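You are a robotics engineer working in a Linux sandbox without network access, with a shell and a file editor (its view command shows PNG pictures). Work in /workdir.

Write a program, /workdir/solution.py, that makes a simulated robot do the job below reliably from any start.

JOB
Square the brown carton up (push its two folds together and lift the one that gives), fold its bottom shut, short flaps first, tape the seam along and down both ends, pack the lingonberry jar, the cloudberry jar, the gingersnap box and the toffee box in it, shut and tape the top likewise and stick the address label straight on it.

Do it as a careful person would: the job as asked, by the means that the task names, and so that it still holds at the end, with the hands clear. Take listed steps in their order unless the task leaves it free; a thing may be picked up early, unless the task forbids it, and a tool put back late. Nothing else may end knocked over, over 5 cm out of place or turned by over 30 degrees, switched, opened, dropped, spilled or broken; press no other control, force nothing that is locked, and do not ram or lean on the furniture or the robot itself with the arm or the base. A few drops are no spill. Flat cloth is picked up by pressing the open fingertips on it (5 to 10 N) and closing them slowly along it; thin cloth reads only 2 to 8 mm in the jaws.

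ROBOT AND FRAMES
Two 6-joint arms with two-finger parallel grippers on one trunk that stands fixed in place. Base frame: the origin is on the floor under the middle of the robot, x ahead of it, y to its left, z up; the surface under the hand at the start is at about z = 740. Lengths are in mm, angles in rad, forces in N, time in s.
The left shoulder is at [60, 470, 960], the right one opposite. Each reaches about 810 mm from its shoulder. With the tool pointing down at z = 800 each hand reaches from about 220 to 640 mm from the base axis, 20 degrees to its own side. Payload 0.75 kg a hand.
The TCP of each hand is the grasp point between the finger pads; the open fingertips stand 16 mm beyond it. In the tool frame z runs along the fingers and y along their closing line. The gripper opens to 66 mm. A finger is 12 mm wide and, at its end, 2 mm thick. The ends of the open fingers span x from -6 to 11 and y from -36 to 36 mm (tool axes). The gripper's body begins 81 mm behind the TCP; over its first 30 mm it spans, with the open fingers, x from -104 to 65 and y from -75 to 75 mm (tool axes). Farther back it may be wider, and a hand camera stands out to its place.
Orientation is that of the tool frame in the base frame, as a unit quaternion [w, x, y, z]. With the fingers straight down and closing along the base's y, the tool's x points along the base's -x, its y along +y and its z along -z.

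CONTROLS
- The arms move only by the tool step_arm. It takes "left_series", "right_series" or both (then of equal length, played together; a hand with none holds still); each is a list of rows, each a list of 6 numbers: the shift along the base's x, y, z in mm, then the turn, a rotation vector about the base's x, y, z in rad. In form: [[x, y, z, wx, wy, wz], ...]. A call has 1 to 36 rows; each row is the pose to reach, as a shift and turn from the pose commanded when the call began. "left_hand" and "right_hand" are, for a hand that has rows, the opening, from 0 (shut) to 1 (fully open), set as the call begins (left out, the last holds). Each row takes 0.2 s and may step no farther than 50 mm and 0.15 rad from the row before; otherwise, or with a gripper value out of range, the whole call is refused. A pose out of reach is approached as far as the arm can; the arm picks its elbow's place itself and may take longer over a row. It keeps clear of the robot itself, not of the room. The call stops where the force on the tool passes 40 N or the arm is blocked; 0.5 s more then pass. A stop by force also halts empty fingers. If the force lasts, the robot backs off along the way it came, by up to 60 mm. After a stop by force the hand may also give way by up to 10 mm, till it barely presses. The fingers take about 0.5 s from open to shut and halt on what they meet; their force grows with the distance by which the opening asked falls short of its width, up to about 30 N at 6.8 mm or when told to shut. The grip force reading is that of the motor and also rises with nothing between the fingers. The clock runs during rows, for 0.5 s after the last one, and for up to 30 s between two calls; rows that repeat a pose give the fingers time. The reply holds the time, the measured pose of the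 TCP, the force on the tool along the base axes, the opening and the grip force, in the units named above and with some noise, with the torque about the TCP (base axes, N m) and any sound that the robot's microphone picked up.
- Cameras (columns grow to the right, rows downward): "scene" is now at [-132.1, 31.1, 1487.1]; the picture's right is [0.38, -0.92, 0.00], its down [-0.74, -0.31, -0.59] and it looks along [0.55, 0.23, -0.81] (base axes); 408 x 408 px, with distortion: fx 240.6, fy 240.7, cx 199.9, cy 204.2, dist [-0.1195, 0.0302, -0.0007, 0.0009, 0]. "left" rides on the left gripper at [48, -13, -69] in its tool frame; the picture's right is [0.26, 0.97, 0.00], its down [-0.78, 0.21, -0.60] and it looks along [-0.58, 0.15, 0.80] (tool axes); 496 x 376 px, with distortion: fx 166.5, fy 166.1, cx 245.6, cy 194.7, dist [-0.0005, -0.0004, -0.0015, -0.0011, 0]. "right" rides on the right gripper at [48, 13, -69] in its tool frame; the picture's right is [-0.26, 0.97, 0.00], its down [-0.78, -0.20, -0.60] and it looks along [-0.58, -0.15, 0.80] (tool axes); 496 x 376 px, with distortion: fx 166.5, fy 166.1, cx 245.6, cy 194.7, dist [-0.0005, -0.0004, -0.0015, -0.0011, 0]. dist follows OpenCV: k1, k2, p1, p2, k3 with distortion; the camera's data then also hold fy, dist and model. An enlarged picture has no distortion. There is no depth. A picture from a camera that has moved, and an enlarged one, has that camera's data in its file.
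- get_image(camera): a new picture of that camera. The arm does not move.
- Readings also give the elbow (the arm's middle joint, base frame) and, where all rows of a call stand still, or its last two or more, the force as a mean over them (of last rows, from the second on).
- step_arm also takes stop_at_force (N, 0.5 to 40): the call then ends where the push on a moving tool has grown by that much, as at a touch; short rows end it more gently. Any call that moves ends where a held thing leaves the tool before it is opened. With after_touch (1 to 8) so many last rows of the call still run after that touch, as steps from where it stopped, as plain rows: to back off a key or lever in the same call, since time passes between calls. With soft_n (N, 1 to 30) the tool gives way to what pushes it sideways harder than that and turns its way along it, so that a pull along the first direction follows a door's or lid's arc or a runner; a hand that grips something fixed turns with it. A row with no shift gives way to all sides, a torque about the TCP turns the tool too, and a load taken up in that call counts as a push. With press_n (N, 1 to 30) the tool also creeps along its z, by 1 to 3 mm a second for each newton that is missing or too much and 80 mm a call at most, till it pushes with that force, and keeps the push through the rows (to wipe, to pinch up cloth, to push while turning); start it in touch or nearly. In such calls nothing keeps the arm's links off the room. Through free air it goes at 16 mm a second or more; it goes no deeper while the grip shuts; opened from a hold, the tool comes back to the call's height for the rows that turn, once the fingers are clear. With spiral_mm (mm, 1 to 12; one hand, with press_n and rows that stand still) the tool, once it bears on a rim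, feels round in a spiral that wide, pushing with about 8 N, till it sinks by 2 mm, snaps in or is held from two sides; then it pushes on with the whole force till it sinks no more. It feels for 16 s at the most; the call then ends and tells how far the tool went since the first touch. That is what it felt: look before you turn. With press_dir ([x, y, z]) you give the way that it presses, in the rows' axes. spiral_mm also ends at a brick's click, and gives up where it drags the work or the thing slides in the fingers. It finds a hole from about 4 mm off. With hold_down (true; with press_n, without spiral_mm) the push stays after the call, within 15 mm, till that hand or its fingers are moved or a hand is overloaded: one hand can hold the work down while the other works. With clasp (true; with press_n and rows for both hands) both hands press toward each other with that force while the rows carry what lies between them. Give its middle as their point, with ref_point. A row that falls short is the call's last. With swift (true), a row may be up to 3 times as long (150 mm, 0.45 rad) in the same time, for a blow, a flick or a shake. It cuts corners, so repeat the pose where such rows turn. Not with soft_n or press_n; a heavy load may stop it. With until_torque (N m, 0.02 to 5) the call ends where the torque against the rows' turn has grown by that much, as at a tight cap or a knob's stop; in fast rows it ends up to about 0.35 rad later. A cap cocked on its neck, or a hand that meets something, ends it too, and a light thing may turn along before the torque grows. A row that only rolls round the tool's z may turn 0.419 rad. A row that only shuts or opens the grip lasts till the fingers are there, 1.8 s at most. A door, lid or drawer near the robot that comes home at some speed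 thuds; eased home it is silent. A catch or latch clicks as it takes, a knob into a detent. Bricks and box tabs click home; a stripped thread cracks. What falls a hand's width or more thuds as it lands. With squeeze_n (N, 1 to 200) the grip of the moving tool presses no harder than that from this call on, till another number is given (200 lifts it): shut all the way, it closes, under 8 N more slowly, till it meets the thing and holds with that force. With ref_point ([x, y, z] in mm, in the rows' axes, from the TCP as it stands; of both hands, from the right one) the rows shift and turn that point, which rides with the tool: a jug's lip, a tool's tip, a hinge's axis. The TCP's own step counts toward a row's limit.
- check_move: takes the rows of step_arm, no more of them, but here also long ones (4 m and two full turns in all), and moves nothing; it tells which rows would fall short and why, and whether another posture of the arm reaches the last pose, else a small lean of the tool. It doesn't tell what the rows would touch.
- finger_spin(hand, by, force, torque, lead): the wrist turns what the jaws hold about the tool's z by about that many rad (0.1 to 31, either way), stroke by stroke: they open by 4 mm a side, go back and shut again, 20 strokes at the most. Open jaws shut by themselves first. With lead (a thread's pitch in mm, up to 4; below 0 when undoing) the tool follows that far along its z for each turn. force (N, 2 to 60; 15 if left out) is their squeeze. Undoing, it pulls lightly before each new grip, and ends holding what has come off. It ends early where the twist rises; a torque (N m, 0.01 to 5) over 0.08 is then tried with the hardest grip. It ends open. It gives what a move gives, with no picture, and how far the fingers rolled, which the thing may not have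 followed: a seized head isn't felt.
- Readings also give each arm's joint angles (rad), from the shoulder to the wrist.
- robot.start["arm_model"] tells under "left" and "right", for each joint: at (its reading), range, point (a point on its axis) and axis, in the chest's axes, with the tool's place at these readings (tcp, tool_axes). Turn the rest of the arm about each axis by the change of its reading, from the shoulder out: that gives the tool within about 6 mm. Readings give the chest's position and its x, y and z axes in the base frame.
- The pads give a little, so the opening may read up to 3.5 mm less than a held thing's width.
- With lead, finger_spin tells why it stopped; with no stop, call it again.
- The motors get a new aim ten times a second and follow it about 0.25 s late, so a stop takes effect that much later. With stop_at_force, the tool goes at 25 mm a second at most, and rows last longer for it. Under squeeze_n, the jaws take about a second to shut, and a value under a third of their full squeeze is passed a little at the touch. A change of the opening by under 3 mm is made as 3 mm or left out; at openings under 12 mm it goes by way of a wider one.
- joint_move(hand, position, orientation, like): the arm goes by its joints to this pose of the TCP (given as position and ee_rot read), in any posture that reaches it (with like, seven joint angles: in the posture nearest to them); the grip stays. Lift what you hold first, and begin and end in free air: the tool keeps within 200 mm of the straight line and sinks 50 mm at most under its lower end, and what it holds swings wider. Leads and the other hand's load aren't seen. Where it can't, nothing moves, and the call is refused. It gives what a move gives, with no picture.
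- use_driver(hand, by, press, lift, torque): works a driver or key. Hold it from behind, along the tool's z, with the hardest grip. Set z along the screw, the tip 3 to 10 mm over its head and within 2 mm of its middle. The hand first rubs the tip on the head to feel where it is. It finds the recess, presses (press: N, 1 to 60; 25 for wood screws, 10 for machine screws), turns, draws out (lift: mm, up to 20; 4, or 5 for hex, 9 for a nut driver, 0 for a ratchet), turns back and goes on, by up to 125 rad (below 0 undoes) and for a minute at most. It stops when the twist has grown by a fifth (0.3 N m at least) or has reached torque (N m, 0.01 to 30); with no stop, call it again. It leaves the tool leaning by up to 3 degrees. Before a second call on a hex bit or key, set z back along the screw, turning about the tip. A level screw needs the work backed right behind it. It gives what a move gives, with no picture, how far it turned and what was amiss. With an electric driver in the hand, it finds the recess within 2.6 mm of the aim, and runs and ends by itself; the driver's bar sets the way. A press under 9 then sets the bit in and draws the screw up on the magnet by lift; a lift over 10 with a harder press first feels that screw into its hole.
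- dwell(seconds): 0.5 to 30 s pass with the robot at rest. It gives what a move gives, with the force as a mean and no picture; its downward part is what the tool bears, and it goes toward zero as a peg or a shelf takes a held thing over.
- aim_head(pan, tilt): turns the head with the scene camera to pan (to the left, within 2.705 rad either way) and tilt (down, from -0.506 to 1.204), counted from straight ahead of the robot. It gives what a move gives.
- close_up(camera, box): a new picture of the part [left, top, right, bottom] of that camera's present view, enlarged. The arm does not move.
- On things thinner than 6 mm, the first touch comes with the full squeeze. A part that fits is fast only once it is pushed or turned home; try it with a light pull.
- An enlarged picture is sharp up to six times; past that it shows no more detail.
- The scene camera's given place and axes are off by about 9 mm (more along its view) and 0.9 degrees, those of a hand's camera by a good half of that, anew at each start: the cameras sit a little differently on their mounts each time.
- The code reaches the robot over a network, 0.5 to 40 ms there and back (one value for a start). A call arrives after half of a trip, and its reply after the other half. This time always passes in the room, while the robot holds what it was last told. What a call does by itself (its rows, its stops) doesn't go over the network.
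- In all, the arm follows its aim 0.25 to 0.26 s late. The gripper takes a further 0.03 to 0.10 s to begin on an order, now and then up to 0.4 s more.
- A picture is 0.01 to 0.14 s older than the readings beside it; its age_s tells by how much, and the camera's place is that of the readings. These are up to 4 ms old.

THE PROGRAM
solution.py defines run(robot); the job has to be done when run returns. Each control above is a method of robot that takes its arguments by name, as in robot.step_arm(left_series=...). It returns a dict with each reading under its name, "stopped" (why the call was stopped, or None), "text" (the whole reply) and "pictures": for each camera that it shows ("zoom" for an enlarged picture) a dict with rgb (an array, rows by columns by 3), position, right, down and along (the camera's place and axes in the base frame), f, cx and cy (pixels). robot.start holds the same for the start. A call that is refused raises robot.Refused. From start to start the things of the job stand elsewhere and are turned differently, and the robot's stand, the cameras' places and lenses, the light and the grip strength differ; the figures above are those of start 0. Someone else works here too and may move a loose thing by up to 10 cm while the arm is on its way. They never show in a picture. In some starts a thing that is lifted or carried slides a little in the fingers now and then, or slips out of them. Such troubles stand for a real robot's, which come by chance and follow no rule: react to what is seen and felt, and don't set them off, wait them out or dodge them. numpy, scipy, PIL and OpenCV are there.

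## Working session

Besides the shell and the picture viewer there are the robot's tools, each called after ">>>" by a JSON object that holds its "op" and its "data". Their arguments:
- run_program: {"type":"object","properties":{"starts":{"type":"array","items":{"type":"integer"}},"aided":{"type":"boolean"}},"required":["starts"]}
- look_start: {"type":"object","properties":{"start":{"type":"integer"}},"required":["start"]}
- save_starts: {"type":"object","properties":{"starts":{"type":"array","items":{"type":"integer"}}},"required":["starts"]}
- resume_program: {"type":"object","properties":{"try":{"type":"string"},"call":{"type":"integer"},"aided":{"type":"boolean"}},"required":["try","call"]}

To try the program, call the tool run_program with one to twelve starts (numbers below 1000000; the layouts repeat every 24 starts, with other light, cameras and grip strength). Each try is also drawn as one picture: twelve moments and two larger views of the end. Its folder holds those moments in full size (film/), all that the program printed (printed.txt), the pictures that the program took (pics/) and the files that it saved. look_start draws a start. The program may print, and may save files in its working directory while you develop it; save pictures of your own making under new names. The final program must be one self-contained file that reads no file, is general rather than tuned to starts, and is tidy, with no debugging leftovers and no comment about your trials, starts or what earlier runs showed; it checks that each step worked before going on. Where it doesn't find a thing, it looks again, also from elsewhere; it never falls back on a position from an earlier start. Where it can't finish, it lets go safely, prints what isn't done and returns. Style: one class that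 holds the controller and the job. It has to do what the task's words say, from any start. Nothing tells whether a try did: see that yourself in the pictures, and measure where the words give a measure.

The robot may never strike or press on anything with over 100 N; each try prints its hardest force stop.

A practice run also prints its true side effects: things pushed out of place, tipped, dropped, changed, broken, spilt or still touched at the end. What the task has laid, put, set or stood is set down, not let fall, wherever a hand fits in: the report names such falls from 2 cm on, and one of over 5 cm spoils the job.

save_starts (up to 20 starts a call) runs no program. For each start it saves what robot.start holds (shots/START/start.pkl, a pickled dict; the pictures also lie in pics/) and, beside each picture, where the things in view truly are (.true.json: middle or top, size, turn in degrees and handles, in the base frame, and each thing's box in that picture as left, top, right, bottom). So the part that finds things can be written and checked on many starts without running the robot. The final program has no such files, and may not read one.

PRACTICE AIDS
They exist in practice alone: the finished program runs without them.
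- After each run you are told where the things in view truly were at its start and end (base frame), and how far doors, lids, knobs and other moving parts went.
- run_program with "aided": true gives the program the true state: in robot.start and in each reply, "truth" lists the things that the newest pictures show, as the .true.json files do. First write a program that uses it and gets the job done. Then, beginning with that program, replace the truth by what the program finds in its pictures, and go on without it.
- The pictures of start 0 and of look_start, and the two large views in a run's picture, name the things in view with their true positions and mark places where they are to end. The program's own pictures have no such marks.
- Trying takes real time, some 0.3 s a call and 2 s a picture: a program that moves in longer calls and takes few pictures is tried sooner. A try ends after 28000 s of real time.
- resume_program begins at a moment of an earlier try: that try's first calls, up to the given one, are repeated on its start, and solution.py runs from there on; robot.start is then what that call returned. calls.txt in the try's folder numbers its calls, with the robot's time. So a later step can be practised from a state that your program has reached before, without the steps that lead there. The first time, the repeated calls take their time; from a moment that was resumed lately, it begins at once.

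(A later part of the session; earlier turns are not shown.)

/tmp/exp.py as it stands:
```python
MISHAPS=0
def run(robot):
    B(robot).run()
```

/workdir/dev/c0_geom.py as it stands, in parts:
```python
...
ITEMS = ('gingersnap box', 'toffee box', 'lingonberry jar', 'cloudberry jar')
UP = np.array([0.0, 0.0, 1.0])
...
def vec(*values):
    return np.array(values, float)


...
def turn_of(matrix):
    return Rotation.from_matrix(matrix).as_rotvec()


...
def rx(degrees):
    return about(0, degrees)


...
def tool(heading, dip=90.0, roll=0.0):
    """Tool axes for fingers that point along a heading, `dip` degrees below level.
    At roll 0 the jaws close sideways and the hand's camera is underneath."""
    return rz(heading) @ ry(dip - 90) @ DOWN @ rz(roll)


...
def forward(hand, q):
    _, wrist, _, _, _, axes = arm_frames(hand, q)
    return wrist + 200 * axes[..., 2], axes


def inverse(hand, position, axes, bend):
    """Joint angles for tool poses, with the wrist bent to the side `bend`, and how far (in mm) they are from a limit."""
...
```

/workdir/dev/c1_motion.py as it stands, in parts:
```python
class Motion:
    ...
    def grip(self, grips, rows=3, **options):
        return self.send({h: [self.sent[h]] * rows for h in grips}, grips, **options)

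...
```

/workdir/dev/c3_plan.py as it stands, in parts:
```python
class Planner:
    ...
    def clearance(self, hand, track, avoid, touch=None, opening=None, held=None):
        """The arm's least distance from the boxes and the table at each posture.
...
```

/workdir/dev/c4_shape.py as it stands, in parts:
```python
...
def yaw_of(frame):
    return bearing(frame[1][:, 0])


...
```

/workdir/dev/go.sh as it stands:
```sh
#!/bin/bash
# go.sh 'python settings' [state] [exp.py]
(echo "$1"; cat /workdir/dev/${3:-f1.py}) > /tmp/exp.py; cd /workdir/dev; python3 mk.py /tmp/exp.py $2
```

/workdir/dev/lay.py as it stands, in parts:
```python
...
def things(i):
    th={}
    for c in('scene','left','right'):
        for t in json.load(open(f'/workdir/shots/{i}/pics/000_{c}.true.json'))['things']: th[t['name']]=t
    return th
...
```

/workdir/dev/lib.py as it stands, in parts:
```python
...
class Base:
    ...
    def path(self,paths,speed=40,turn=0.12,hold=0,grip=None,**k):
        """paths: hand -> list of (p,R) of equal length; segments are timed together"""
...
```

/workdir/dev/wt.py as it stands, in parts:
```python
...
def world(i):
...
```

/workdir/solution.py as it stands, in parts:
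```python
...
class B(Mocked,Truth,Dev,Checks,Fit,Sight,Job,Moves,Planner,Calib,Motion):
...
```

View /workdir/start0/pics/000_scene.png

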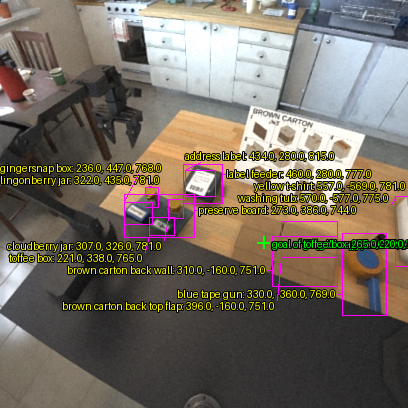

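```bash
cd /workdir/dev; cat > /tmp/l.py <<'EOF'
import sys; sys.path.insert(0,'/workdir/dev')
from wt import *
for i in range(24):
    b=world(i)
    s='%2d'%i
    for k in ('board',)+ITEMS+('label','gun'):
        f=b.things[k]; s+=' %s(%d,%d,%d)'%(k[:2],f[0][0],f[0][1],yaw_of(f))
    print(s)
print(ITEMS, b.world['board'])
EOF
python3 /tmp/l.py; cat c1_motion.py | sed -n 1,210p
```

```text
 0 bo(273,386,-98) gi(236,447,-98) to(221,338,-98) li(322,435,-98) cl(307,326,-98) la(434,280,-90) gu(330,-360,5)
 1 bo(336,253,110) gi(397,216,110) to(359,320,110) li(315,186,110) cl(277,290,110) la(506,215,-88) gu(395,-445,16)
 2 bo(339,226,-95) gi(298,285,-95) to(290,175,-95) li(385,278,-95) cl(376,168,-95) la(508,156,-106) gu(416,-450,2)
 3 bo(345,166,-89) gi(299,220,-89) to(301,110,-89) li(386,222,-89) cl(388,112,-89) la(518,107,-86) gu(432,-458,12)
 4 bo(343,313,-86) gi(294,364,-86) to(303,255,-86) li(381,371,-86) cl(389,261,-86) la(507,249,-78) gu(404,-357,1)
 5 bo(390,273,-86) gi(342,325,-86) to(349,215,-86) li(428,331,-86) cl(435,221,-86) la(534,130,-90) gu(430,-510,5)
 6 bo(340,136,-87) gi(292,188,-87) to(298,78,-87) li(379,193,-87) cl(385,83,-87) la(517,141,-111) gu(453,-546,10)
 7 bo(314,81,-94) gi(273,139,-94) to(265,29,-94) li(360,133,-94) cl(352,23,-94) la(467,62,-88) gu(380,-584,9)
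 8 bo(366,206,87) gi(408,148,87) to(414,258,87) li(321,153,87) cl(327,263,87) la(518,76,-84) gu(427,-540,-9)
 9 bo(333,135,88) gi(376,78,88) to(380,188,88) li(289,81,88) cl(293,191,88) la(484,130,-90) gu(380,-510,5)
10 bo(306,93,-93) gi(264,150,-93) to(259,40,-93) li(351,146,-93) cl(346,37,-93) la(458,92,-87) gu(428,-595,5)
11 bo(271,134,-89) gi(225,189,-89) to(227,79,-89) li(312,190,-89) cl(314,80,-89) la(427,140,-93) gu(378,-433,12)
12 bo(280,388,83) gi(319,328,83) to(331,437,83) li(232,338,83) cl(245,447,83) la(446,340,-113) gu(340,-376,14)
13 bo(342,57,94) gi(391,5,94) to(383,115,94) li(304,-1,94) cl(296,109,94) la(504,106,-87) gu(383,-573,12)
14 bo(364,239,-87) gi(317,292,-87) to(322,182,-87) li(403,296,-87) cl(409,186,-87) la(529,271,-111) gu(402,-419,0)
15 bo(353,151,-84) gi(303,201,-84) to(315,91,-84) li(389,210,-84) cl(401,101,-84) la(519,170,-92) gu(410,-475,-2)
16 bo(286,55,-89) gi(239,109,-89) to(242,-1,-89) li(326,111,-89) cl(329,1,-89) la(474,16,-78) gu(370,-685,8)
17 bo(286,139,-87) gi(239,192,-87) to(244,83,-87) li(326,196,-87) cl(331,86,-87) la(446,111,-115) gu(356,-565,19)
18 bo(330,292,-89) gi(284,346,-89) to(286,236,-89) li(371,348,-89) cl(373,238,-89) la(515,246,-110) gu(488,-362,-4)
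19 bo(278,304,-88) gi(232,358,-88) to(235,248,-88) li(319,361,-88) cl(322,251,-88) la(467,262,-111) gu(380,-440,4)
20 bo(389,137,-93) gi(347,194,-93) to(342,84,-93) li(434,189,-93) cl(429,80,-93) la(537,179,-87) gu(461,-491,1)
21 bo(435,114,-97) gi(397,174,-97) to(383,65,-97) li(483,163,-97) cl(469,54,-97) la(592,36,-81) gu(488,-536,6)
22 bo(309,171,-76) gi(251,213,-76) to(279,106,-76) li(336,235,-76) cl(363,128,-76) la(520,124,-119) gu(410,-552,-9)
23 bo(337,289,-89) gi(291,343,-89) to(293,233,-89) li(378,345,-89) cl(380,235,-89) la(497,199,-103) gu(483,-407,-4)
('gingersnap box', 'toffee box', 'lingonberry jar', 'cloudberry jar') [(array([337., 289., 744.]), array([[ 0.,  1.,  0.],
       [-1.,  0.,  0.],
       [ 0.,  0.,  1.]]), array([110.,  85.,   4.]))]
class Motion:
    SAG = vec(0, -3.9, -1.8, -12, -3, 0) / 1000           # rad for each N m of the arm's weight
    RUB = vec(2.4, 9.0, 8.3, 2.8, 4.1, 3.1) / 1000        # rad that a joint trails its command
    GIVE = vec(5.5, 4.2, 2.6, 11, 9, 60) / 1000           # rad for each N m of a load
    RUB_LOADED = vec(0, 1.5, 0, 0, 0, 0) / 1000           # and more for each N m

    def init_motion(self, robot):
        self.robot = robot
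        self.reading = robot.start
        self.joint_error = {h: np.zeros(6) for h in HANDS}
        self.mount_error = {c: np.zeros(6) for c in HANDS + ('scene',)}
        self.aim, self.sent, self.slack, self.trim = {}, {}, {}, {}
        self.grasp = None
        self.push = {}
        self.opening = {h: 66.0 for h in HANDS}
        self.held = {h: [] for h in HANDS}
        self.world, self.things, self.wood = {}, {}, {}
        for hand in HANDS:
            self.restart(hand)
            self.resync(hand)

    # ------------------------------------------------------------------ arms

    def call(self, name, **arguments):
        reply = getattr(self.robot, name)(**arguments)
        if 'left_position' in reply:
            self.reading = reply
        return reply

    def heard(self):
        return ' '.join(line for line in self.reading['text'].splitlines() if line.startswith('heard'))

    def read_joints(self, hand):
        return np.delete(np.array(self.reading[hand + '_joint angles'], float), 2)

    def joints(self, hand):
        return self.read_joints(hand) + self.joint_error[hand]

    def pose(self, hand):
        return forward(hand, self.joints(hand))

    def aimed(self, hand):
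        return forward(hand, self.aim[hand])

    def width(self, hand):
        return self.reading[hand + '_gripper_width']

    def restart(self, hand):
        """Take the arm's present pose as the commanded one."""
        self.aim[hand] = self.joints(hand)
        self.sent[hand] = self.read_joints(hand)
        self.slack[hand] = np.zeros(6)
        self.trim[hand] = np.zeros(6)

    def resync(self, hand):
        """In free air: reckon the commanded pose anew from the reading."""
        self.aim[hand] = self.joints(hand)
        self.trim[hand] = np.zeros(6)
        self.sent[hand] = self.order(hand, self.aim[hand])

    def order(self, hand, q):
        """The joint command that brings the soft, rubbing joints to the true angles q."""
        self.slack[hand] = np.clip(self.slack[hand] + (q - self.aim[hand]) / 0.002, -1, 1)
        self.trim[hand] = self.trim[hand] * np.exp(-np.abs(q - self.aim[hand]) / 0.08)
        self.aim[hand] = q
        weight = arm_weight(hand, q)
        order = q - self.joint_error[hand] + self.SAG * weight + self.trim[hand]
        if hand == 'right' and self.grasp is not None:
            order = order + self.GIVE * joint_torques(*joint_axes(hand, q), within(forward(hand, q), self.grasp)[0], 4.0 * UP)
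        if hand in self.push:
            order = order + self.GIVE * joint_torques(*joint_axes(hand, q), *within(forward(hand, q), self.push[hand]))
        return order + self.slack[hand] * (self.RUB + self.RUB_LOADED * np.abs(weight))

    def send(self, orders, grips=None, **options):
        """Play lists of joint commands; says whether the arms went through without a stop."""
        hands = list(orders)
        self.opening.update(grips or {})
        last = {h: self.sent[h] for h in hands}
        rows = []
        for step in zip(*orders.values()):
            step = dict(zip(hands, step))
            parts = max(self.row_count(h, last[h], step[h]) for h in hands)
            rows += [{h: last[h] + (step[h] - last[h]) * (k + 1) / parts for h in hands} for k in range(parts)]
            last = step
        while rows:
            series = {h: [] for h in hands}
            begin = {h: forward(h, self.sent[h]) for h in hands}
            count = 0
            for row in rows[:36]:
                poses = {h: forward(h, row[h]) for h in hands}
                turns = {h: turn_of(poses[h][1] @ begin[h][1].T) for h in hands}
                if max(np.linalg.norm(t) for t in turns.values()) > 2.8:
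                    break
                for h in hands:
                    series[h].append([float(v) for v in (*(poses[h][0] - begin[h][0]), *turns[h])])
                count += 1
            arguments = {h + '_series': series[h] for h in hands}
            arguments.update({h + '_hand': float(np.clip(w / 66.0, 0, 1)) for h, w in (grips or {}).items()})
            if self.call('step_arm', **arguments, **options)['stopped']:
                for h in hands:
                    self.restart(h)
                return False
            self.sent.update(rows[count - 1])
            rows = rows[count:]
            if any(f'{h} hand out of reach' in self.reading['text'] and np.abs(self.sent[h] - self.read_joints(h)).max() > 0.1 for h in hands):
                for h in hands:
                    self.resync(h)
                return False
        return True

    @staticmethod
    def row_count(hand, q0, q1):
        p, r = forward(hand, np.linspace(q0, q1, 7))
        turns = turn_of(r[1:] @ np.swapaxes(r[:-1], 1, 2))
        return max(1, math.ceil(6 * max(np.linalg.norm(np.diff(p, axis=0), axis=1).max() / 46,
                                        np.linalg.norm(turns, axis=1).max() / 0.138)))

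    def play(self, tracks, grips=None, rest=0, **options):
        """Play lists of true joint angles, one list a hand; the shorter list waits at its end."""
        length = max(len(t) for t in tracks.values()) + rest
        return self.send({h: [self.order(h, t[min(i, len(t) - 1)]) for i in range(length)] for h, t in tracks.items()}, grips, **options)

    def leap(self, hand, q):
        """Go by the joints, which is the only sure way through the straight wrist."""
        orders = np.linspace(self.sent[hand], self.order(hand, q), 7)[1:]
        position, axes = forward(hand, orders[-1])
        try:
            went = not self.call('joint_move', hand=hand, position=position.tolist(), like=np.insert(orders[-1], 2, 0).tolist(),
                                 orientation=np.roll(Rotation.from_matrix(axes).as_quat(), 1).tolist())['stopped']
            self.sent[hand] = orders[-1]
        except self.robot.Refused:
            went = self.send({hand: list(orders)})
        if not went or np.abs(self.joints(hand) - q).max() > 0.15:
            self.resync(hand)
            return False
        return True

    def trace(self, paths, stride=20.0, swing=0.09):
        """Joint tracks along straight lines through poses (position, axes), the hands in step."""
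        tracks = {}
        for hand, poses in subdivide({h: [self.aimed(h), *p] for h, p in paths.items()}, stride, swing).items():
            track, room = inverse(hand, *poses, np.sign(self.aim[hand][4]))
            if room[1:].min() < min(-11, room[0] - 1) or np.abs(np.diff(track, axis=0)).max() > 1.2:
                raise Failed(f'the {hand} hand cannot reach {np.round(paths[hand][-1][0])}')
            tracks[hand] = list(track[1:])
        return tracks

    def follow(self, paths, stride=20.0, swing=0.09, grips=None, **options):
        """Go along straight lines through poses. The joints' friction can feign a push, so one stop is passed over."""
        tracks = self.trace(paths, stride, swing)
        if not self.play(tracks, grips, **options):
            done = int(np.argmin(sum(np.abs(np.array(t) - self.aim[h]).sum(axis=1) for h, t in tracks.items())))
            if not self.play({h: t[done:] for h, t in tracks.items()}, grips, **options):
                raise Failed(f'the {" or the ".join(paths)} hand is held up')

    def grip(self, grips, rows=3, **options):
        return self.send({h: [self.sent[h]] * rows for h in grips}, grips, **options)

    def bear(self, forces):
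        """Let the fingertips press with about these forces, which turn with the hands, from now on; None ends it."""
        for hand, force in forces.items():
            self.push.pop(hand, None)
            if force is not None:
                self.push[hand] = TIP * UP, self.aimed(hand)[1].T @ force
        return self.send({h: list(np.linspace(self.sent[h], self.order(h, self.aim[h]), 6)[1:]) for h in forces})

    def lag(self, hand):
        """How far the TCP is behind its aim."""
        return self.aimed(hand)[0] - self.pose(hand)[0]

    def take_in(self, hand, part):
        """In free air: put a part of the lag down to the commanded pose, which is known only by reckoning."""
        position, axes = forward(hand, self.sent[hand])
        twist = turn_of(self.pose(hand)[1] @ self.aimed(hand)[1].T)
        axes = turn(part * twist * (np.linalg.norm(twist) > 0.025)) @ axes
        self.sent[hand] = inverse(hand, position - part * self.lag(hand), axes, np.sign(self.sent[hand][4]))[0]

    def settle(self, *hands, within=1.5):
        """In free air: take out what is left between aim and reading."""
        for _ in range(2):
            orders = {}
            for h in hands:
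                miss = self.aim[h] - self.joints(h)
                if np.linalg.norm(self.lag(h)) > within or np.abs(miss).max() > 0.015 * within:
                    moving = np.abs(miss) > 0.002
                    self.trim[h] = self.trim[h] + np.where(moving, 0.8 * miss, 0)
                    self.slack[h] = np.where(moving, np.sign(miss), self.slack[h])
                    orders[h] = list(np.linspace(self.sent[h], self.order(h, self.aim[h]), 5)[1:])
            if orders:
                self.send(orders)

    # --------------------------------------------------------------- cameras

    def corrected(self, camera, picture, q=None, joint_error=None, mount=None):
        """A picture with its camera's true place."""
        mount = self.mount_error[camera] if mount is None else mount
        if camera == 'scene':
            axes = np.column_stack([picture['right'], picture['down'], picture['along']])
            return displaced(picture, picture['position'] + axes @ mount[:3], axes @ turn(mount[3:]) @ axes.T)
        q = self.read_joints(camera) if q is None else q
        joint_error = self.joint_error[camera] if joint_error is None else joint_error
        (p0, r0), (p1, r1) = forward(camera, q), forward(camera, q + joint_error)
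        return displaced(picture, p1 + r1 @ (r0.T @ (picture['position'] - p0) + mount[:3]), r1 @ turn(mount[3:]) @ r0.T)

    def picture(self, camera):
        return self.call('get_image', camera=camera)['pictures'][camera]

    def enlarged(self, camera, box):
        return self.call('close_up', camera=camera, box=[int(round(v)) for v in box])['pictures']['zoom']
```

```bash
cd /workdir/dev; cat mk.py; cat f1.py; cat f7.py; sed -n 1,163p dev.py
```

```text
#!/usr/bin/env python3
"""mk.py exp.py [state.pkl]: builds ../solution.py for an experiment"""
import sys,glob,base64,zlib,re,py_compile
src=''.join(open(f).read() for f in sorted(glob.glob('/workdir/dev/c[0-9]*.py')))
classes=[c for c in re.findall(r'^class (\w+):',src,re.M)]
src+='\n'+open('/workdir/dev/dev.py').read()
src+='\nclass B(Mocked,Truth,Dev,%s):\n    def __init__(self,robot):\n        self.truth={}; self.fresh=set(); self.robot=robot; self.init_motion(robot); self.init_job()\n        if STATE:\n            st=pickle.load(open(STATE,"rb")); st.pop("heard",0); st["push"]={}; self.__dict__.update(st)\n            if "aim" not in st: [(self.restart(h),self.resync(h)) for h in HANDS]\n        self.take_truth(robot.start)\n'%','.join(classes[::-1])
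src+='import base64,zlib\nSTATE=%r\n'%(__import__('os').path.abspath(sys.argv[2]) if len(sys.argv)>2 else None)
src+=open(sys.argv[1]).read()+'\nrun=quiet(run)\n'
open('/workdir/solution.py','w').write(src); py_compile.compile('/workdir/solution.py',doraise=True)
def run(robot):
    B(robot).run()
class C(B):
    def note_clasp(s,paths,k):
        if k!=3: return
        A={h:s.aimed(h) for h in HANDS}; mid=lambda k:(paths['left'][k][0]+paths['right'][k][0])/2
        for j,z in ((5,0),(6,0),(6,15),(6,30),(6,45),(6,60),(6,80),(6,100)):
            s.follow({h:[(A[h][0]+mid(j)-mid(3)+z*UP,A[h][1])] for h in HANDS},stride=8,swing=.06)
            B.note_clasp(s,paths,k)
            if s.reach_across()<200: break
        raise KeyError('x')
def run(robot):
    C(robot).run()
import pickle, time, json, os
np.set_printoptions(precision=1, suppress=True, linewidth=170)
TRACE=[]
class Dev:
    n=0
    def call(self,name,**k):
        self.n+=1
        try: r=super().call(name,**k)
        except self.robot.Refused as e: print('REFUSED',name,str(e)[:200]); raise
        if not hasattr(self,'truth'): self.truth={}
        self.take_truth(r)
        if 'left_position' in r: TRACE.append(dict(n=self.n,name=name,t=r['time_s'],stop=r['stopped'],heard=self.heard(),floor=(self.carton or {}).get('floor'),**{h:dict(q=self.joints(h),aim=self.aim[h].copy(),read=self.read_joints(h),slack=self.slack[h].copy(),trim=self.trim[h].copy(),err=self.joint_error[h].copy(),moved=h+'_series' in k,F=np.array(r[h+'_ft_force']),T=np.array(r[h+'_wrist_torque']),w=r[h+'_gripper_width']) for h in HANDS}))
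        if r.get('stopped'): print('STOP',self.n,r['stopped'][:90])
        for l in r['text'].split('\n'):
            if not l.startswith(('time_s','left_','right_','chest','head pan','left joints','right joints','picture','truth','taken','stops so far','stopped in')) and 'heard: rip' not in l and 'times; it has' not in l and l.strip() and name!='check_move' and not self.mock(): print('  >>',self.n,l[:200])
        return r
    def take_truth(self,r):
        if r.get('truth'):
            self.fresh=set()
            for t in r['truth']:
                if getattr(self,'gauge',None):
                    a,d=self.gauge; t=dict(t); f=lambda p:[round(float(v),1) for v in rz(a)@vec(*p)+d]
                    if 'centre' in t: t['centre']=f(t['centre'])
                    if 'yaw' in t: t['yaw']=round(t['yaw']+a,1)
                    if t.get('handles'): t['handles']=[f(h) for h in t['handles']]
                k=t['name'].replace('brown carton ','').replace('brown ',''); self.truth[k]=t; self.fresh.add(k)
    def free_way(self,hand,goal,*a):
        t=time.time(); w=super().free_way(hand,goal,*a)
        if getattr(self,'verbose',0) or time.time()-t>3: print('   way',hand,'%.1fs'%(time.time()-t),*[np.degrees(q).round().astype(int) for q in [self.aim[hand]]+w])
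        return w
    def show(self,*hs,tag=''):
        for h in hs:
            p,R=self.pose(h)
            print(self.n,tag,h[0],'p',p,'lag',self.lag(h),'rot',np.degrees(turn_of(self.aimed(h)[1]@R.T)),'F',np.round(self.reading[h+'_ft_force']),'w',self.width(h),self.reading[h+'_gripper_force'])
    def dump(self,name):
        pickle.dump({k:v for k,v in self.__dict__.items() if k not in('robot','reading','heard','ties','log','last','choose') and not callable(v)},open(name+'.pkl','wb'))
LEAF={0:(175,116,318,117),1:(241,96,385,83),2:(185,92,325,71),3:(218,71,362,50),4:(215,94,357,80),5:(216,85,357,86),6:(218,64,358,80),7:(234,104,378,84),8:(233,55,372,90),9:(215,87,357,89),10:(210,107,348,81),11:(184,105,322,122),12:(172,100,307,128),13:(255,103,395,77),14:(176,52,318,75),15:(217,113,355,96),16:(253,88,394,98),17:(215,107,355,103),18:(162,81,302,63),19:(166,85,306,104),20:(230,78,370,80),21:(250,52,395,53),22:(235,82,376,101),23:(172,65,312,78)}
class Truth:
    """perception stand-ins"""
    def note(s,name,score,frame):
        k={'label':'address label','gun':'blue tape gun','board':'preserve board'}.get(name,name); t=s.truth.get(k)
        if 'jar' in k and t: t=min([s.truth[j] for j in ITEMS[2:]],key=lambda t:np.linalg.norm(frame[0]-t['centre']))
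        if s.joint_error['left'].any() and score<0.55 and name!='board': print('  ',name[:8],'%.2f'%score,*([(frame[0]-t['centre'])[:2],'' if 'jar' in k else round(wrap(yaw_of(frame)-t['yaw'],180),1)] if t else [frame[0][:2]]),end='\n' if name==ITEMS[3] else ';')
    def set_gauge(s):
        P=[(s.things[n][0][:2],vec(*s.truth[k]['centre'][:2])) for n,k in (('carton','carton'),('label','address label'),('gun','blue tape gun'),('toffee box',)*2,('gingersnap box',)*2) if n in s.things and k in s.truth]
        A,Bq=map(np.array,zip(*P)); f=lambda x:(Bq@rz(x[0])[:2,:2].T+x[1:]-A).ravel()
        x=least_squares(f,np.zeros(3),loss='cauchy').x; s.gauge=(x[0],vec(*x[1:],0))
    def mock(s): return type(s.robot).__name__=='Mock'
    def true_world(s,i):
        T=s.truth; fr=lambda t:(vec(*t['centre']),rz(t['yaw']))
        s.set_thing('board',fr(T['preserve board'])); s.things['label']=fr(T['address label'])
        s.things.update({k:fr(T[k]) for k in ITEMS})
        for k in ITEMS: s.world[k]=item_boxes(k,s.things[k])
        if 'address label' in T: s.world['label']=placed(fr(T['address label']),[block((-60,-35,-75),(60,85,0)),block((-38,-57,-2),(38,0,0))])
        s.things['gun']=fr(T['blue tape gun']); s.world['gun']=placed(s.things['gun'],GUN)
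        u=LEAF[i]; p,q=vec(900-3*u[1],700-3*u[0],TABLE),vec(900-3*u[3],700-3*u[2],TABLE)
        s.world['leaflet']=placed(((p+q)/2,rz(bearing(q-p))@rx(-15)),[block((-215,0,0),(215,20,280))])
    def true_carton(s):
        T=s.truth; c=T['carton']; yaw=c['yaw']; x,y,z=c['centre']
        t=[T[k]['now'] for k in('right wall','left wall') if k in s.fresh] or [T.get('left wall',{'now':88})['now']]; t=t[0]
        now=lambda k,e:T.get('%s %s flap'%(k,e),{'now':0})['now']
        if c['tilt']<45: return lying_carton(x,y,yaw,t)
        if c['tilt']>135:
            o=vec(x,y,0)+rz(yaw)@vec(70*cos(t),0,0); k=lying_carton(*(o-rz(yaw)@vec(70*cos(t),0,0))[:2],yaw,t,True); k['upper']=vec(*[now(a,'top') for a in('back','right','front','left')]); return k
        up=1 if z>830 else -1; o=vec(x,y,0)+rz(yaw)@vec(70*cos(t),up*71.75,0)
        if up>0: return standing_carton(o[0],o[1],yaw,BOTTOM_UP,[now(a,'bottom') for a in('front','right','back','left')],t)
        return standing_carton(o[0],o[1],yaw,UPRIGHT,[now(a,'top') for a in('back','right','front','left')],180-t)
    def record(s,tag,view,**more):
        if s.mock(): return
        view={k:v for k,v in view.items() if k not in('colours','edges','layers')}
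        cv2.imwrite('s%03d_%s.png'%(s.n,tag),view['rgb'][...,::-1])
        pickle.dump(dict(tag=tag,view=view,**more,things=dict(s.things),held=dict(s.held),wood=s.wood,truth={k:dict(v) for k,v in s.truth.items()},fresh=set(s.fresh),prior=s.carton,q={h:s.joints(h) for h in HANDS},open={h:s.width(h) for h in HANDS},grasp=s.grasp,world=dict(s.world)),open('d%03d_%s.pkl'%(s.n,tag),'wb'))
    def off(s,c):
        if 'carton' not in s.fresh: return ''
        t=s.true_carton(); r=relative(t['floor'],c['floor'])
        return ' err %s %.0f tilt %d lean %.0f %s'%(r[0][:2].round(),yaw_of(r),s.truth['carton']['tilt'],t['lean'],t['upper'].round())
    def look(s,point,width):
        s.last=super().look(point,width); return s.last
    def note_carton(s,width,score,c,found):
        s.record('carton',s.last)
        print(s.n,'%.0fs carton'%s.reading['time_s'],width,'%.2f'%score,c['floor'][0][:2].round(),round(yaw_of(c['floor'])),'lean %.0f'%c['lean'],c['upper'].round(),'|'+s.off(c))
    def note_confirm(s,view,found):
        s.record('confirm',view)
        if not found or found[0]<0.42: print(s.n,'  confirm',found and '%.2f'%found[0],s.off(s.carton))
    def note_opened(s,view,scores):
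        s.record('up',view); print(s.n,'  opened',np.round(scores,2).tolist(),s.off(s.carton))
    def note_thing(s,name,tag,view,score,frame):
        s.record('thing',view,name=name,how=tag); k={'label':'address label','gun':'blue tape gun'}.get(name,name); t=s.truth.get(k) if k in s.fresh else None
        if 'jar' in k and t: t=min([s.truth[j] for j in ITEMS[2:] if j in s.truth],key=lambda t:np.linalg.norm(frame[0]-t['centre']))
        print(s.n,'  ',tag,name[:6],'%.2f'%score,frame[0][:2].round(),*([(frame[0]-t['centre']).round(),'' if 'jar' in k else round(wrap(yaw_of(frame)-t['yaw'],180)),'tilt',t['tilt']] if t else []))
    def note_set(s,hand,name):
        if s.mock(): return
        s.record('set',s.look_by(hand),name=name,hand=hand); t=s.truth.get(name)
        if 'jar' in name and t: t=min([s.truth[j] for j in ITEMS[2:] if j in s.truth],key=lambda t:np.linalg.norm(s.things[name][0]-t['centre']))
        if t: print(s.n,'   set',name[:6],hand,relative(s.carton['floor'],(vec(*t['centre']),np.eye(3)))[0].round(),round(t['yaw']-yaw_of(s.carton['floor'])),'tilt',t['tilt'])
    def true_grasp(s):
        g=s.truth.get('blue tape gun')
        if not g or not g.get('handles') or 'blue tape gun' not in s.fresh: return None
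        C=vec(*g['centre']); d=unit(vec(*g['handles'][0])-C); p,R=s.pose('right'); y=R@GUN_GRASP[1][:,1]
        z=unit(np.cross(-d,y)); G=np.column_stack([-d,np.cross(z,-d),z])@rz(-math.degrees(math.atan2(18,94)))
        return relative((p,R),(C,G))
    def note_grasp(s,score,g,view):
        t=s.true_grasp(); s.record('grasp2',view,true=t); rl=lambda g:g[0]+g[1]@ROLLER
        print(s.n,'  grasp %.2f'%score,'turn %.0f'%np.degrees(turn_of(g[1]@GUN_GRASP[1].T))[1],'err',t and (rl(g)-rl(t)).round(),'w',s.width('right'))
    def guide(s,*st,**k):
        super().guide(*st,**k)
        if not s.mock() and s.truth and SWIVEL and k.get('force') and (st[-1][0] in(FIRST-12,20,-49,-95,LAST) or st[-1][0] in(92,-134) and 'rip' in s.heard()):
            keep=s.reading; heard=s.heard(); v=s.look_by('right'); t=s.true_grasp(); s.record('rc',v); s.reading=keep
            if t: print(s.n,'     at',st[-1][0],'f %.1f steer %.0f'%(k['force'],s.steer),heard[7:],'w',s.width('right'),'turn %.0f'%np.degrees(turn_of(t[1]@GUN_GRASP[1].T))[1],relative(s.carton['floor'],within(within(s.pose('right'),t),(ROLLER,np.eye(3))))[0].round(),'tilt',s.tilt)
    def note_clasp(s,paths,k):
        if s.mock() or not CLASP: return
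        keep=s.reading; v=s.look(s.pose('left')[0]/2+s.pose('right')[0]/2,450); s.record('clasp',v); s.reading=keep; c=s.truth['carton']; R=s.carton['floor'][1]
        print(s.n,'   clasp',k,'%.0f'%s.reach_across(),*[((s.pose(h)[0]-paths[h][k][0])@R).round().astype(int) for h in HANDS],'tilt',c['tilt'],'yaw',c['yaw'],'z',c['centre'][2])
    def note_tape(s,view): s.record('tape',view)
    def note_label(s,view,score,frame):
        s.record('label',view); t=s.truth.get('address label'); r=relative(s.carton['floor'],frame)
        print(s.n,'  label %.2f'%score,r[0].round(),round(yaw_of(r)),t and (relative(s.carton['floor'],(vec(*t['centre']),np.eye(3)))[0].round(),round(t['yaw']-yaw_of(s.carton['floor'])),t['tilt']))
    def pick(s,what,ways,grips,touch=(),without=(),**options):
        choose=s.choose; got=[]
        def spy(*a,**k): got.append(choose(*a,**k)); return got[-1]
        s.choose=spy
        try: return super().pick(what,ways,grips,touch,without,**options)
        finally:
            del s.choose
            if got and got[-1][0]<9: print('   pick',what,'%.0f'%got[-1][0],str(got[-1][1])[:70])
    def next_step(s):
        t=time.process_time(); f=super().next_step(); s.dump('at%03d'%s.n)
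        print('== %d %s %.0fs cpu %.0f'%(s.n,f.__name__,s.reading['time_s'],time.process_time()),*(['plan %.0f'%(time.process_time()-t)] if time.process_time()-t>5 else []))
        if (f.__name__,s.carton['top'])==UNTIL or f.__name__==UNTIL: raise KeyError('until')
        return f
    def let_everything_go(s):
        if not s.mock(): s.record('mishap',s.look(s.carton['frame'][0],600))
        s.mishaps=getattr(s,'mishaps',0)+1
        if s.mishaps>MISHAPS: raise KeyError('mishaps')
        return super().let_everything_go()
    def get_ready(s):
        if STATE: return
        if s.mock():
            s.overview=s.picture('scene'); s.true_world(layout_of(s)); s.set_carton(s.true_carton()); return
        super().get_ready()
        if s.truth: s.set_gauge()
class Mocked:
    def __getattribute__(s,name):
        if name in MOCKED and type(object.__getattribute__(s,'robot')).__name__=='Mock': return lambda *a:MOCKED[name]
        return object.__getattribute__(s,name)
    def width(s,hand):
        return HANDLE if s.mock() and hand=='right' and s.opening[hand] in(0,HANDLE) else super().width(hand)
MOCKED=dict(see_carton=None,confirm_carton=None,has_opened=True,see=None,confirm=np.zeros(3),see_grasp=None,is_taped=True,find_label=True,has_item=True,take_stock=None)
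UNTIL=None; MISHAPS=2; SWIVEL=False; CLASP=False
LAYC= {0: [434.0, 280.0], 1: [506.0, 215.0], 2: [508.0, 156.0], 3: [518.0, 107.0], 4: [507.0, 249.0], 5: [534.0, 130.0], 6: [517.0, 141.0], 7: [467.0, 62.0], 8: [518.0, 76.0], 9: [484.0, 130.0], 10: [458.0, 92.0], 11: [427.0, 140.0], 12: [446.0, 340.0], 13: [504.0, 106.0], 14: [529.0, 271.0], 15: [519.0, 170.0], 16: [474.0, 16.0], 17: [446.0, 111.0], 18: [515.0, 246.0], 19: [467.0, 262.0], 20: [537.0, 179.0], 21: [592.0, 36.0], 22: [520.0, 124.0], 23: [497.0, 199.0]}
def layout_of(b): return min(LAYC,key=lambda i:np.hypot(*(vec(*LAYC[i])-b.truth['address label']['centre'][:2])))
def quiet(f):
    def run(robot):
        import contextlib,traceback,sys
        if type(robot).__name__=='Mock': return f(robot)
        out=sys.stdout
        with open('log.txt','w',buffering=1) as o, contextlib.redirect_stdout(o):
            try: f(robot); print('END')
            except Exception as e:
                tb=traceback.extract_tb(e.__traceback__); print('EXC',repr(e),[(t.name,t.lineno) for t in tb][-5:])
        pickle.dump(TRACE,open('trace.pkl','wb'))
        print(''.join(open('log.txt').readlines()[-1:]))
    return run
```

```bash
cd /workdir/dev; cat > f8.py <<'EOF'
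def run(robot):
    b=B(robot); h='left'
    for op in (66,56):
      b.grip({h:op})
      p0,R0=forward(h,b.sent[h])
      for dip,roll in ((88,0),(75,0),(60,0),(48,0),(75,10),(75,-10)):
        out=[]
        for x in (250,240,232,224,216,208,200):
            pose=vec(x,330,783),tool(-90,dip)@rx(roll)
            way=[(pose[0]+150*UP,pose[1]),pose]
            r=robot.check_move(left_series=[[*map(float,p-p0),*map(float,turn_of(R@R0.T))] for p,R in way])
            q=inverse(h,*pose,1)[0]
            ok=r['text']
            out.append('%d:%s/%.0f'%(x,'ok' if 'short' not in ok else 'NO',b.clearance(h,[q],b.BODY,[],op,[])[0]))
            if dip==88 and x in(250,200) and op==66: print(ok[:400])
        print(op,dip,roll,*out)
EOF
./go.sh '' '' f8.py 2>&1; python3 mk.py f8.py
```

```text
(no output)
```

>>> {"op": "run_program", "data": {"starts": [96], "aided": true}}

```text
start 96: the program ran to its end; ended at 4 s after 86 calls; force stops 0; side effects: none; picture: runs/097_start96/film.png
truly, at the start (base frame, mm): brown carton middle [310.0, -20.0, 742.0], turned -90.0 degrees; lingonberry jar middle [322.0, 435.0, 781.0], turned -98.0 degrees; brown carton inside top [265.0, -20.0, 813.0], turned -90.0 degrees; cloudberry jar middle [307.0, 326.0, 781.0], turned -98.0 degrees; gingersnap box middle [236.0, 447.0, 768.0], turned -98.0 degrees; toffee box middle [221.0, 338.0, 765.0], turned -98.0 degrees; address label middle [434.0, 280.0, 815.0], turned -90.0 degrees; blue tape gun middle [330.0, -360.0, 769.0], turned 5.0 degrees; yellow t-shirt middle [557.0, -569.0, 781.0], its own corners (two of the hem, then the upper outer ends) [[561.0, -633.0, 745.0], [561.0, -580.0, 745.0], [661.0, -548.0, 745.0], [482.0, -626.0, 745.0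]], the middle of its top edge [569.0, -503.0, 746.0], 18% lying open; label feeder middle [460.0, 280.0, 777.0], turned -90.0 degrees; preserve board middle [273.0, 386.0, 744.0], turned -98.0 degrees; washing tub middle [570.0, -577.0, 775.0], turned 0.0 degrees; brown carton right top flap middle [392.0, -190.0, 744.0], turned to -0.0 degrees (shut 90.0, open 0.0); brown carton right wall middle [310.0, -190.0, 744.0], turned to 2.0 degrees (shut 90.0, open 0.0); brown carton back top flap middle [396.0, -160.0, 751.0], turned to 0.0 degrees (shut 90.0, open 0.0); brown carton back wall middle [310.0, -160.0, 751.0], turned to 178.0 degrees (shut 90.0, open 0.0)
truly, at the end (base frame, mm): brown carton middle [310.0, -20.0, 742.0], turned -90.0 degrees; lingonberry jar middle [322.0, 435.0, 781.0], turned -98.0 degrees; brown carton inside top [265.0, -20.0, 813.0], turned -90.0 degrees; cloudberry jar middle [307.0, 326.0, 781.0], turned -98.0 degrees; gingersnap box middle [236.0, 447.0, 768.0], turned -98.0 degrees; toffee box middle [221.0, 338.0, 765.0], turned -98.0 degrees; address label middle [434.0, 280.0, 815.0], turned -90.0 degrees; blue tape gun middle [330.0, -360.0, 769.0], turned 5.0 degrees; yellow t-shirt middle [557.0, -569.0, 781.0], its own corners (two of the hem, then the upper outer ends) [[561.0, -633.0, 745.0], [561.0, -580.0, 745.0], [661.0, -548.0, 745.0], [482.0, -626.0, 745.0]], the middle of its top edge [569.0, -503.0, 746.0], 18% lying open; label feeder middle [460.0, 280.0, 777.0], turned -90.0 degrees; preserve board middle [273.0, 386.0, 744.0], turned -98.0 degrees; washing tub middle [570.0, -577.0, 775.0], turned 0.0 degrees; brown carton right top flap middle [392.0, -190.0, 744.0], turned to -0.0 degrees (shut 90.0, open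 0.0); brown carton right wall middle [310.0, -190.0, 744.0], turned to 2.0 degrees (shut 90.0, open 0.0); brown carton back top flap middle [396.0, -160.0, 751.0], turned to 0.0 degrees (shut 90.0, open 0.0); brown carton back wall middle [310.0, -160.0, 751.0], turned to 178.0 degrees (shut 90.0, open 0.0)
truly, parts that move: brown carton right top flap turns from 90 (shut) to 0 (open) degrees: -0 at the start, -0 to -0 on the way, -0 at the end; brown carton right wall turns from 90 (shut) to 0 (open) degrees: 2 at the start, 2 to 2 on the way, 2 at the end; brown carton back top flap turns from 90 (shut) to 0 (open) degrees: 0 at the start, 0 to 0 on the way, 0 at the end; brown carton back wall turns from 90 (shut) to 0 (open) degrees: 178 at the start, 178 to 178 on the way, 178 at the end
END
```

```bash
cd /workdir/runs; cat $(ls -d */ | tail -1)log.txt
```

```text
every row is in reach
left hand would fall short: row 2 (row 2: the arm would meet the robot's body; short by 71.0 mm and 0.0 rad; no clear posture reaches the last pose from here)
66 88 0 250:ok/6 240:ok/-4 232:NO/-8 224:NO/-13 216:NO/-21 208:NO/-23 200:NO/-31
66 75 0 250:ok/-0 240:ok/-4 232:NO/-12 224:NO/-15 216:NO/-21 208:NO/-28 200:NO/-31
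66 60 0 250:ok/-3 240:ok/-10 232:NO/-15 224:NO/-20 216:NO/-26 208:NO/-29 200:NO/-37
66 48 0 250:NO/-4 240:NO/-14 232:NO/-18 224:NO/-26 216:NO/-28 208:NO/-36 200:NO/-37
66 75 10 250:ok/15 240:ok/6 232:ok/-2 224:NO/-6 216:NO/-14 208:NO/-19 200:NO/-27
66 75 -10 250:ok/-10 240:NO/-15 232:NO/-19 224:NO/-27 216:NO/-27 208:NO/-34 200:NO/-38
56 88 0 250:ok/8 240:ok/1 232:NO/-7 224:NO/-8 216:NO/-16 208:NO/-22 200:NO/-26
56 75 0 250:ok/5 240:ok/-2 232:NO/-7 224:NO/-15 216:NO/-16 208:NO/-24 200:NO/-28
56 60 0 250:ok/-2 240:ok/-5 232:NO/-13 224:NO/-15 216:NO/-23 208:NO/-26 200:NO/-32
56 48 0 250:NO/-4 240:NO/-12 232:NO/-17 224:NO/-21 216:NO/-27 208:NO/-31 200:NO/-36
56 75 10 250:ok/18 240:ok/10 232:ok/2 224:NO/-6 216:NO/-10 208:NO/-18 200:NO/-22
56 75 -10 250:ok/-5 240:NO/-14 232:NO/-14 224:NO/-22 216:NO/-26 208:NO/-29 200:NO/-37
END
```

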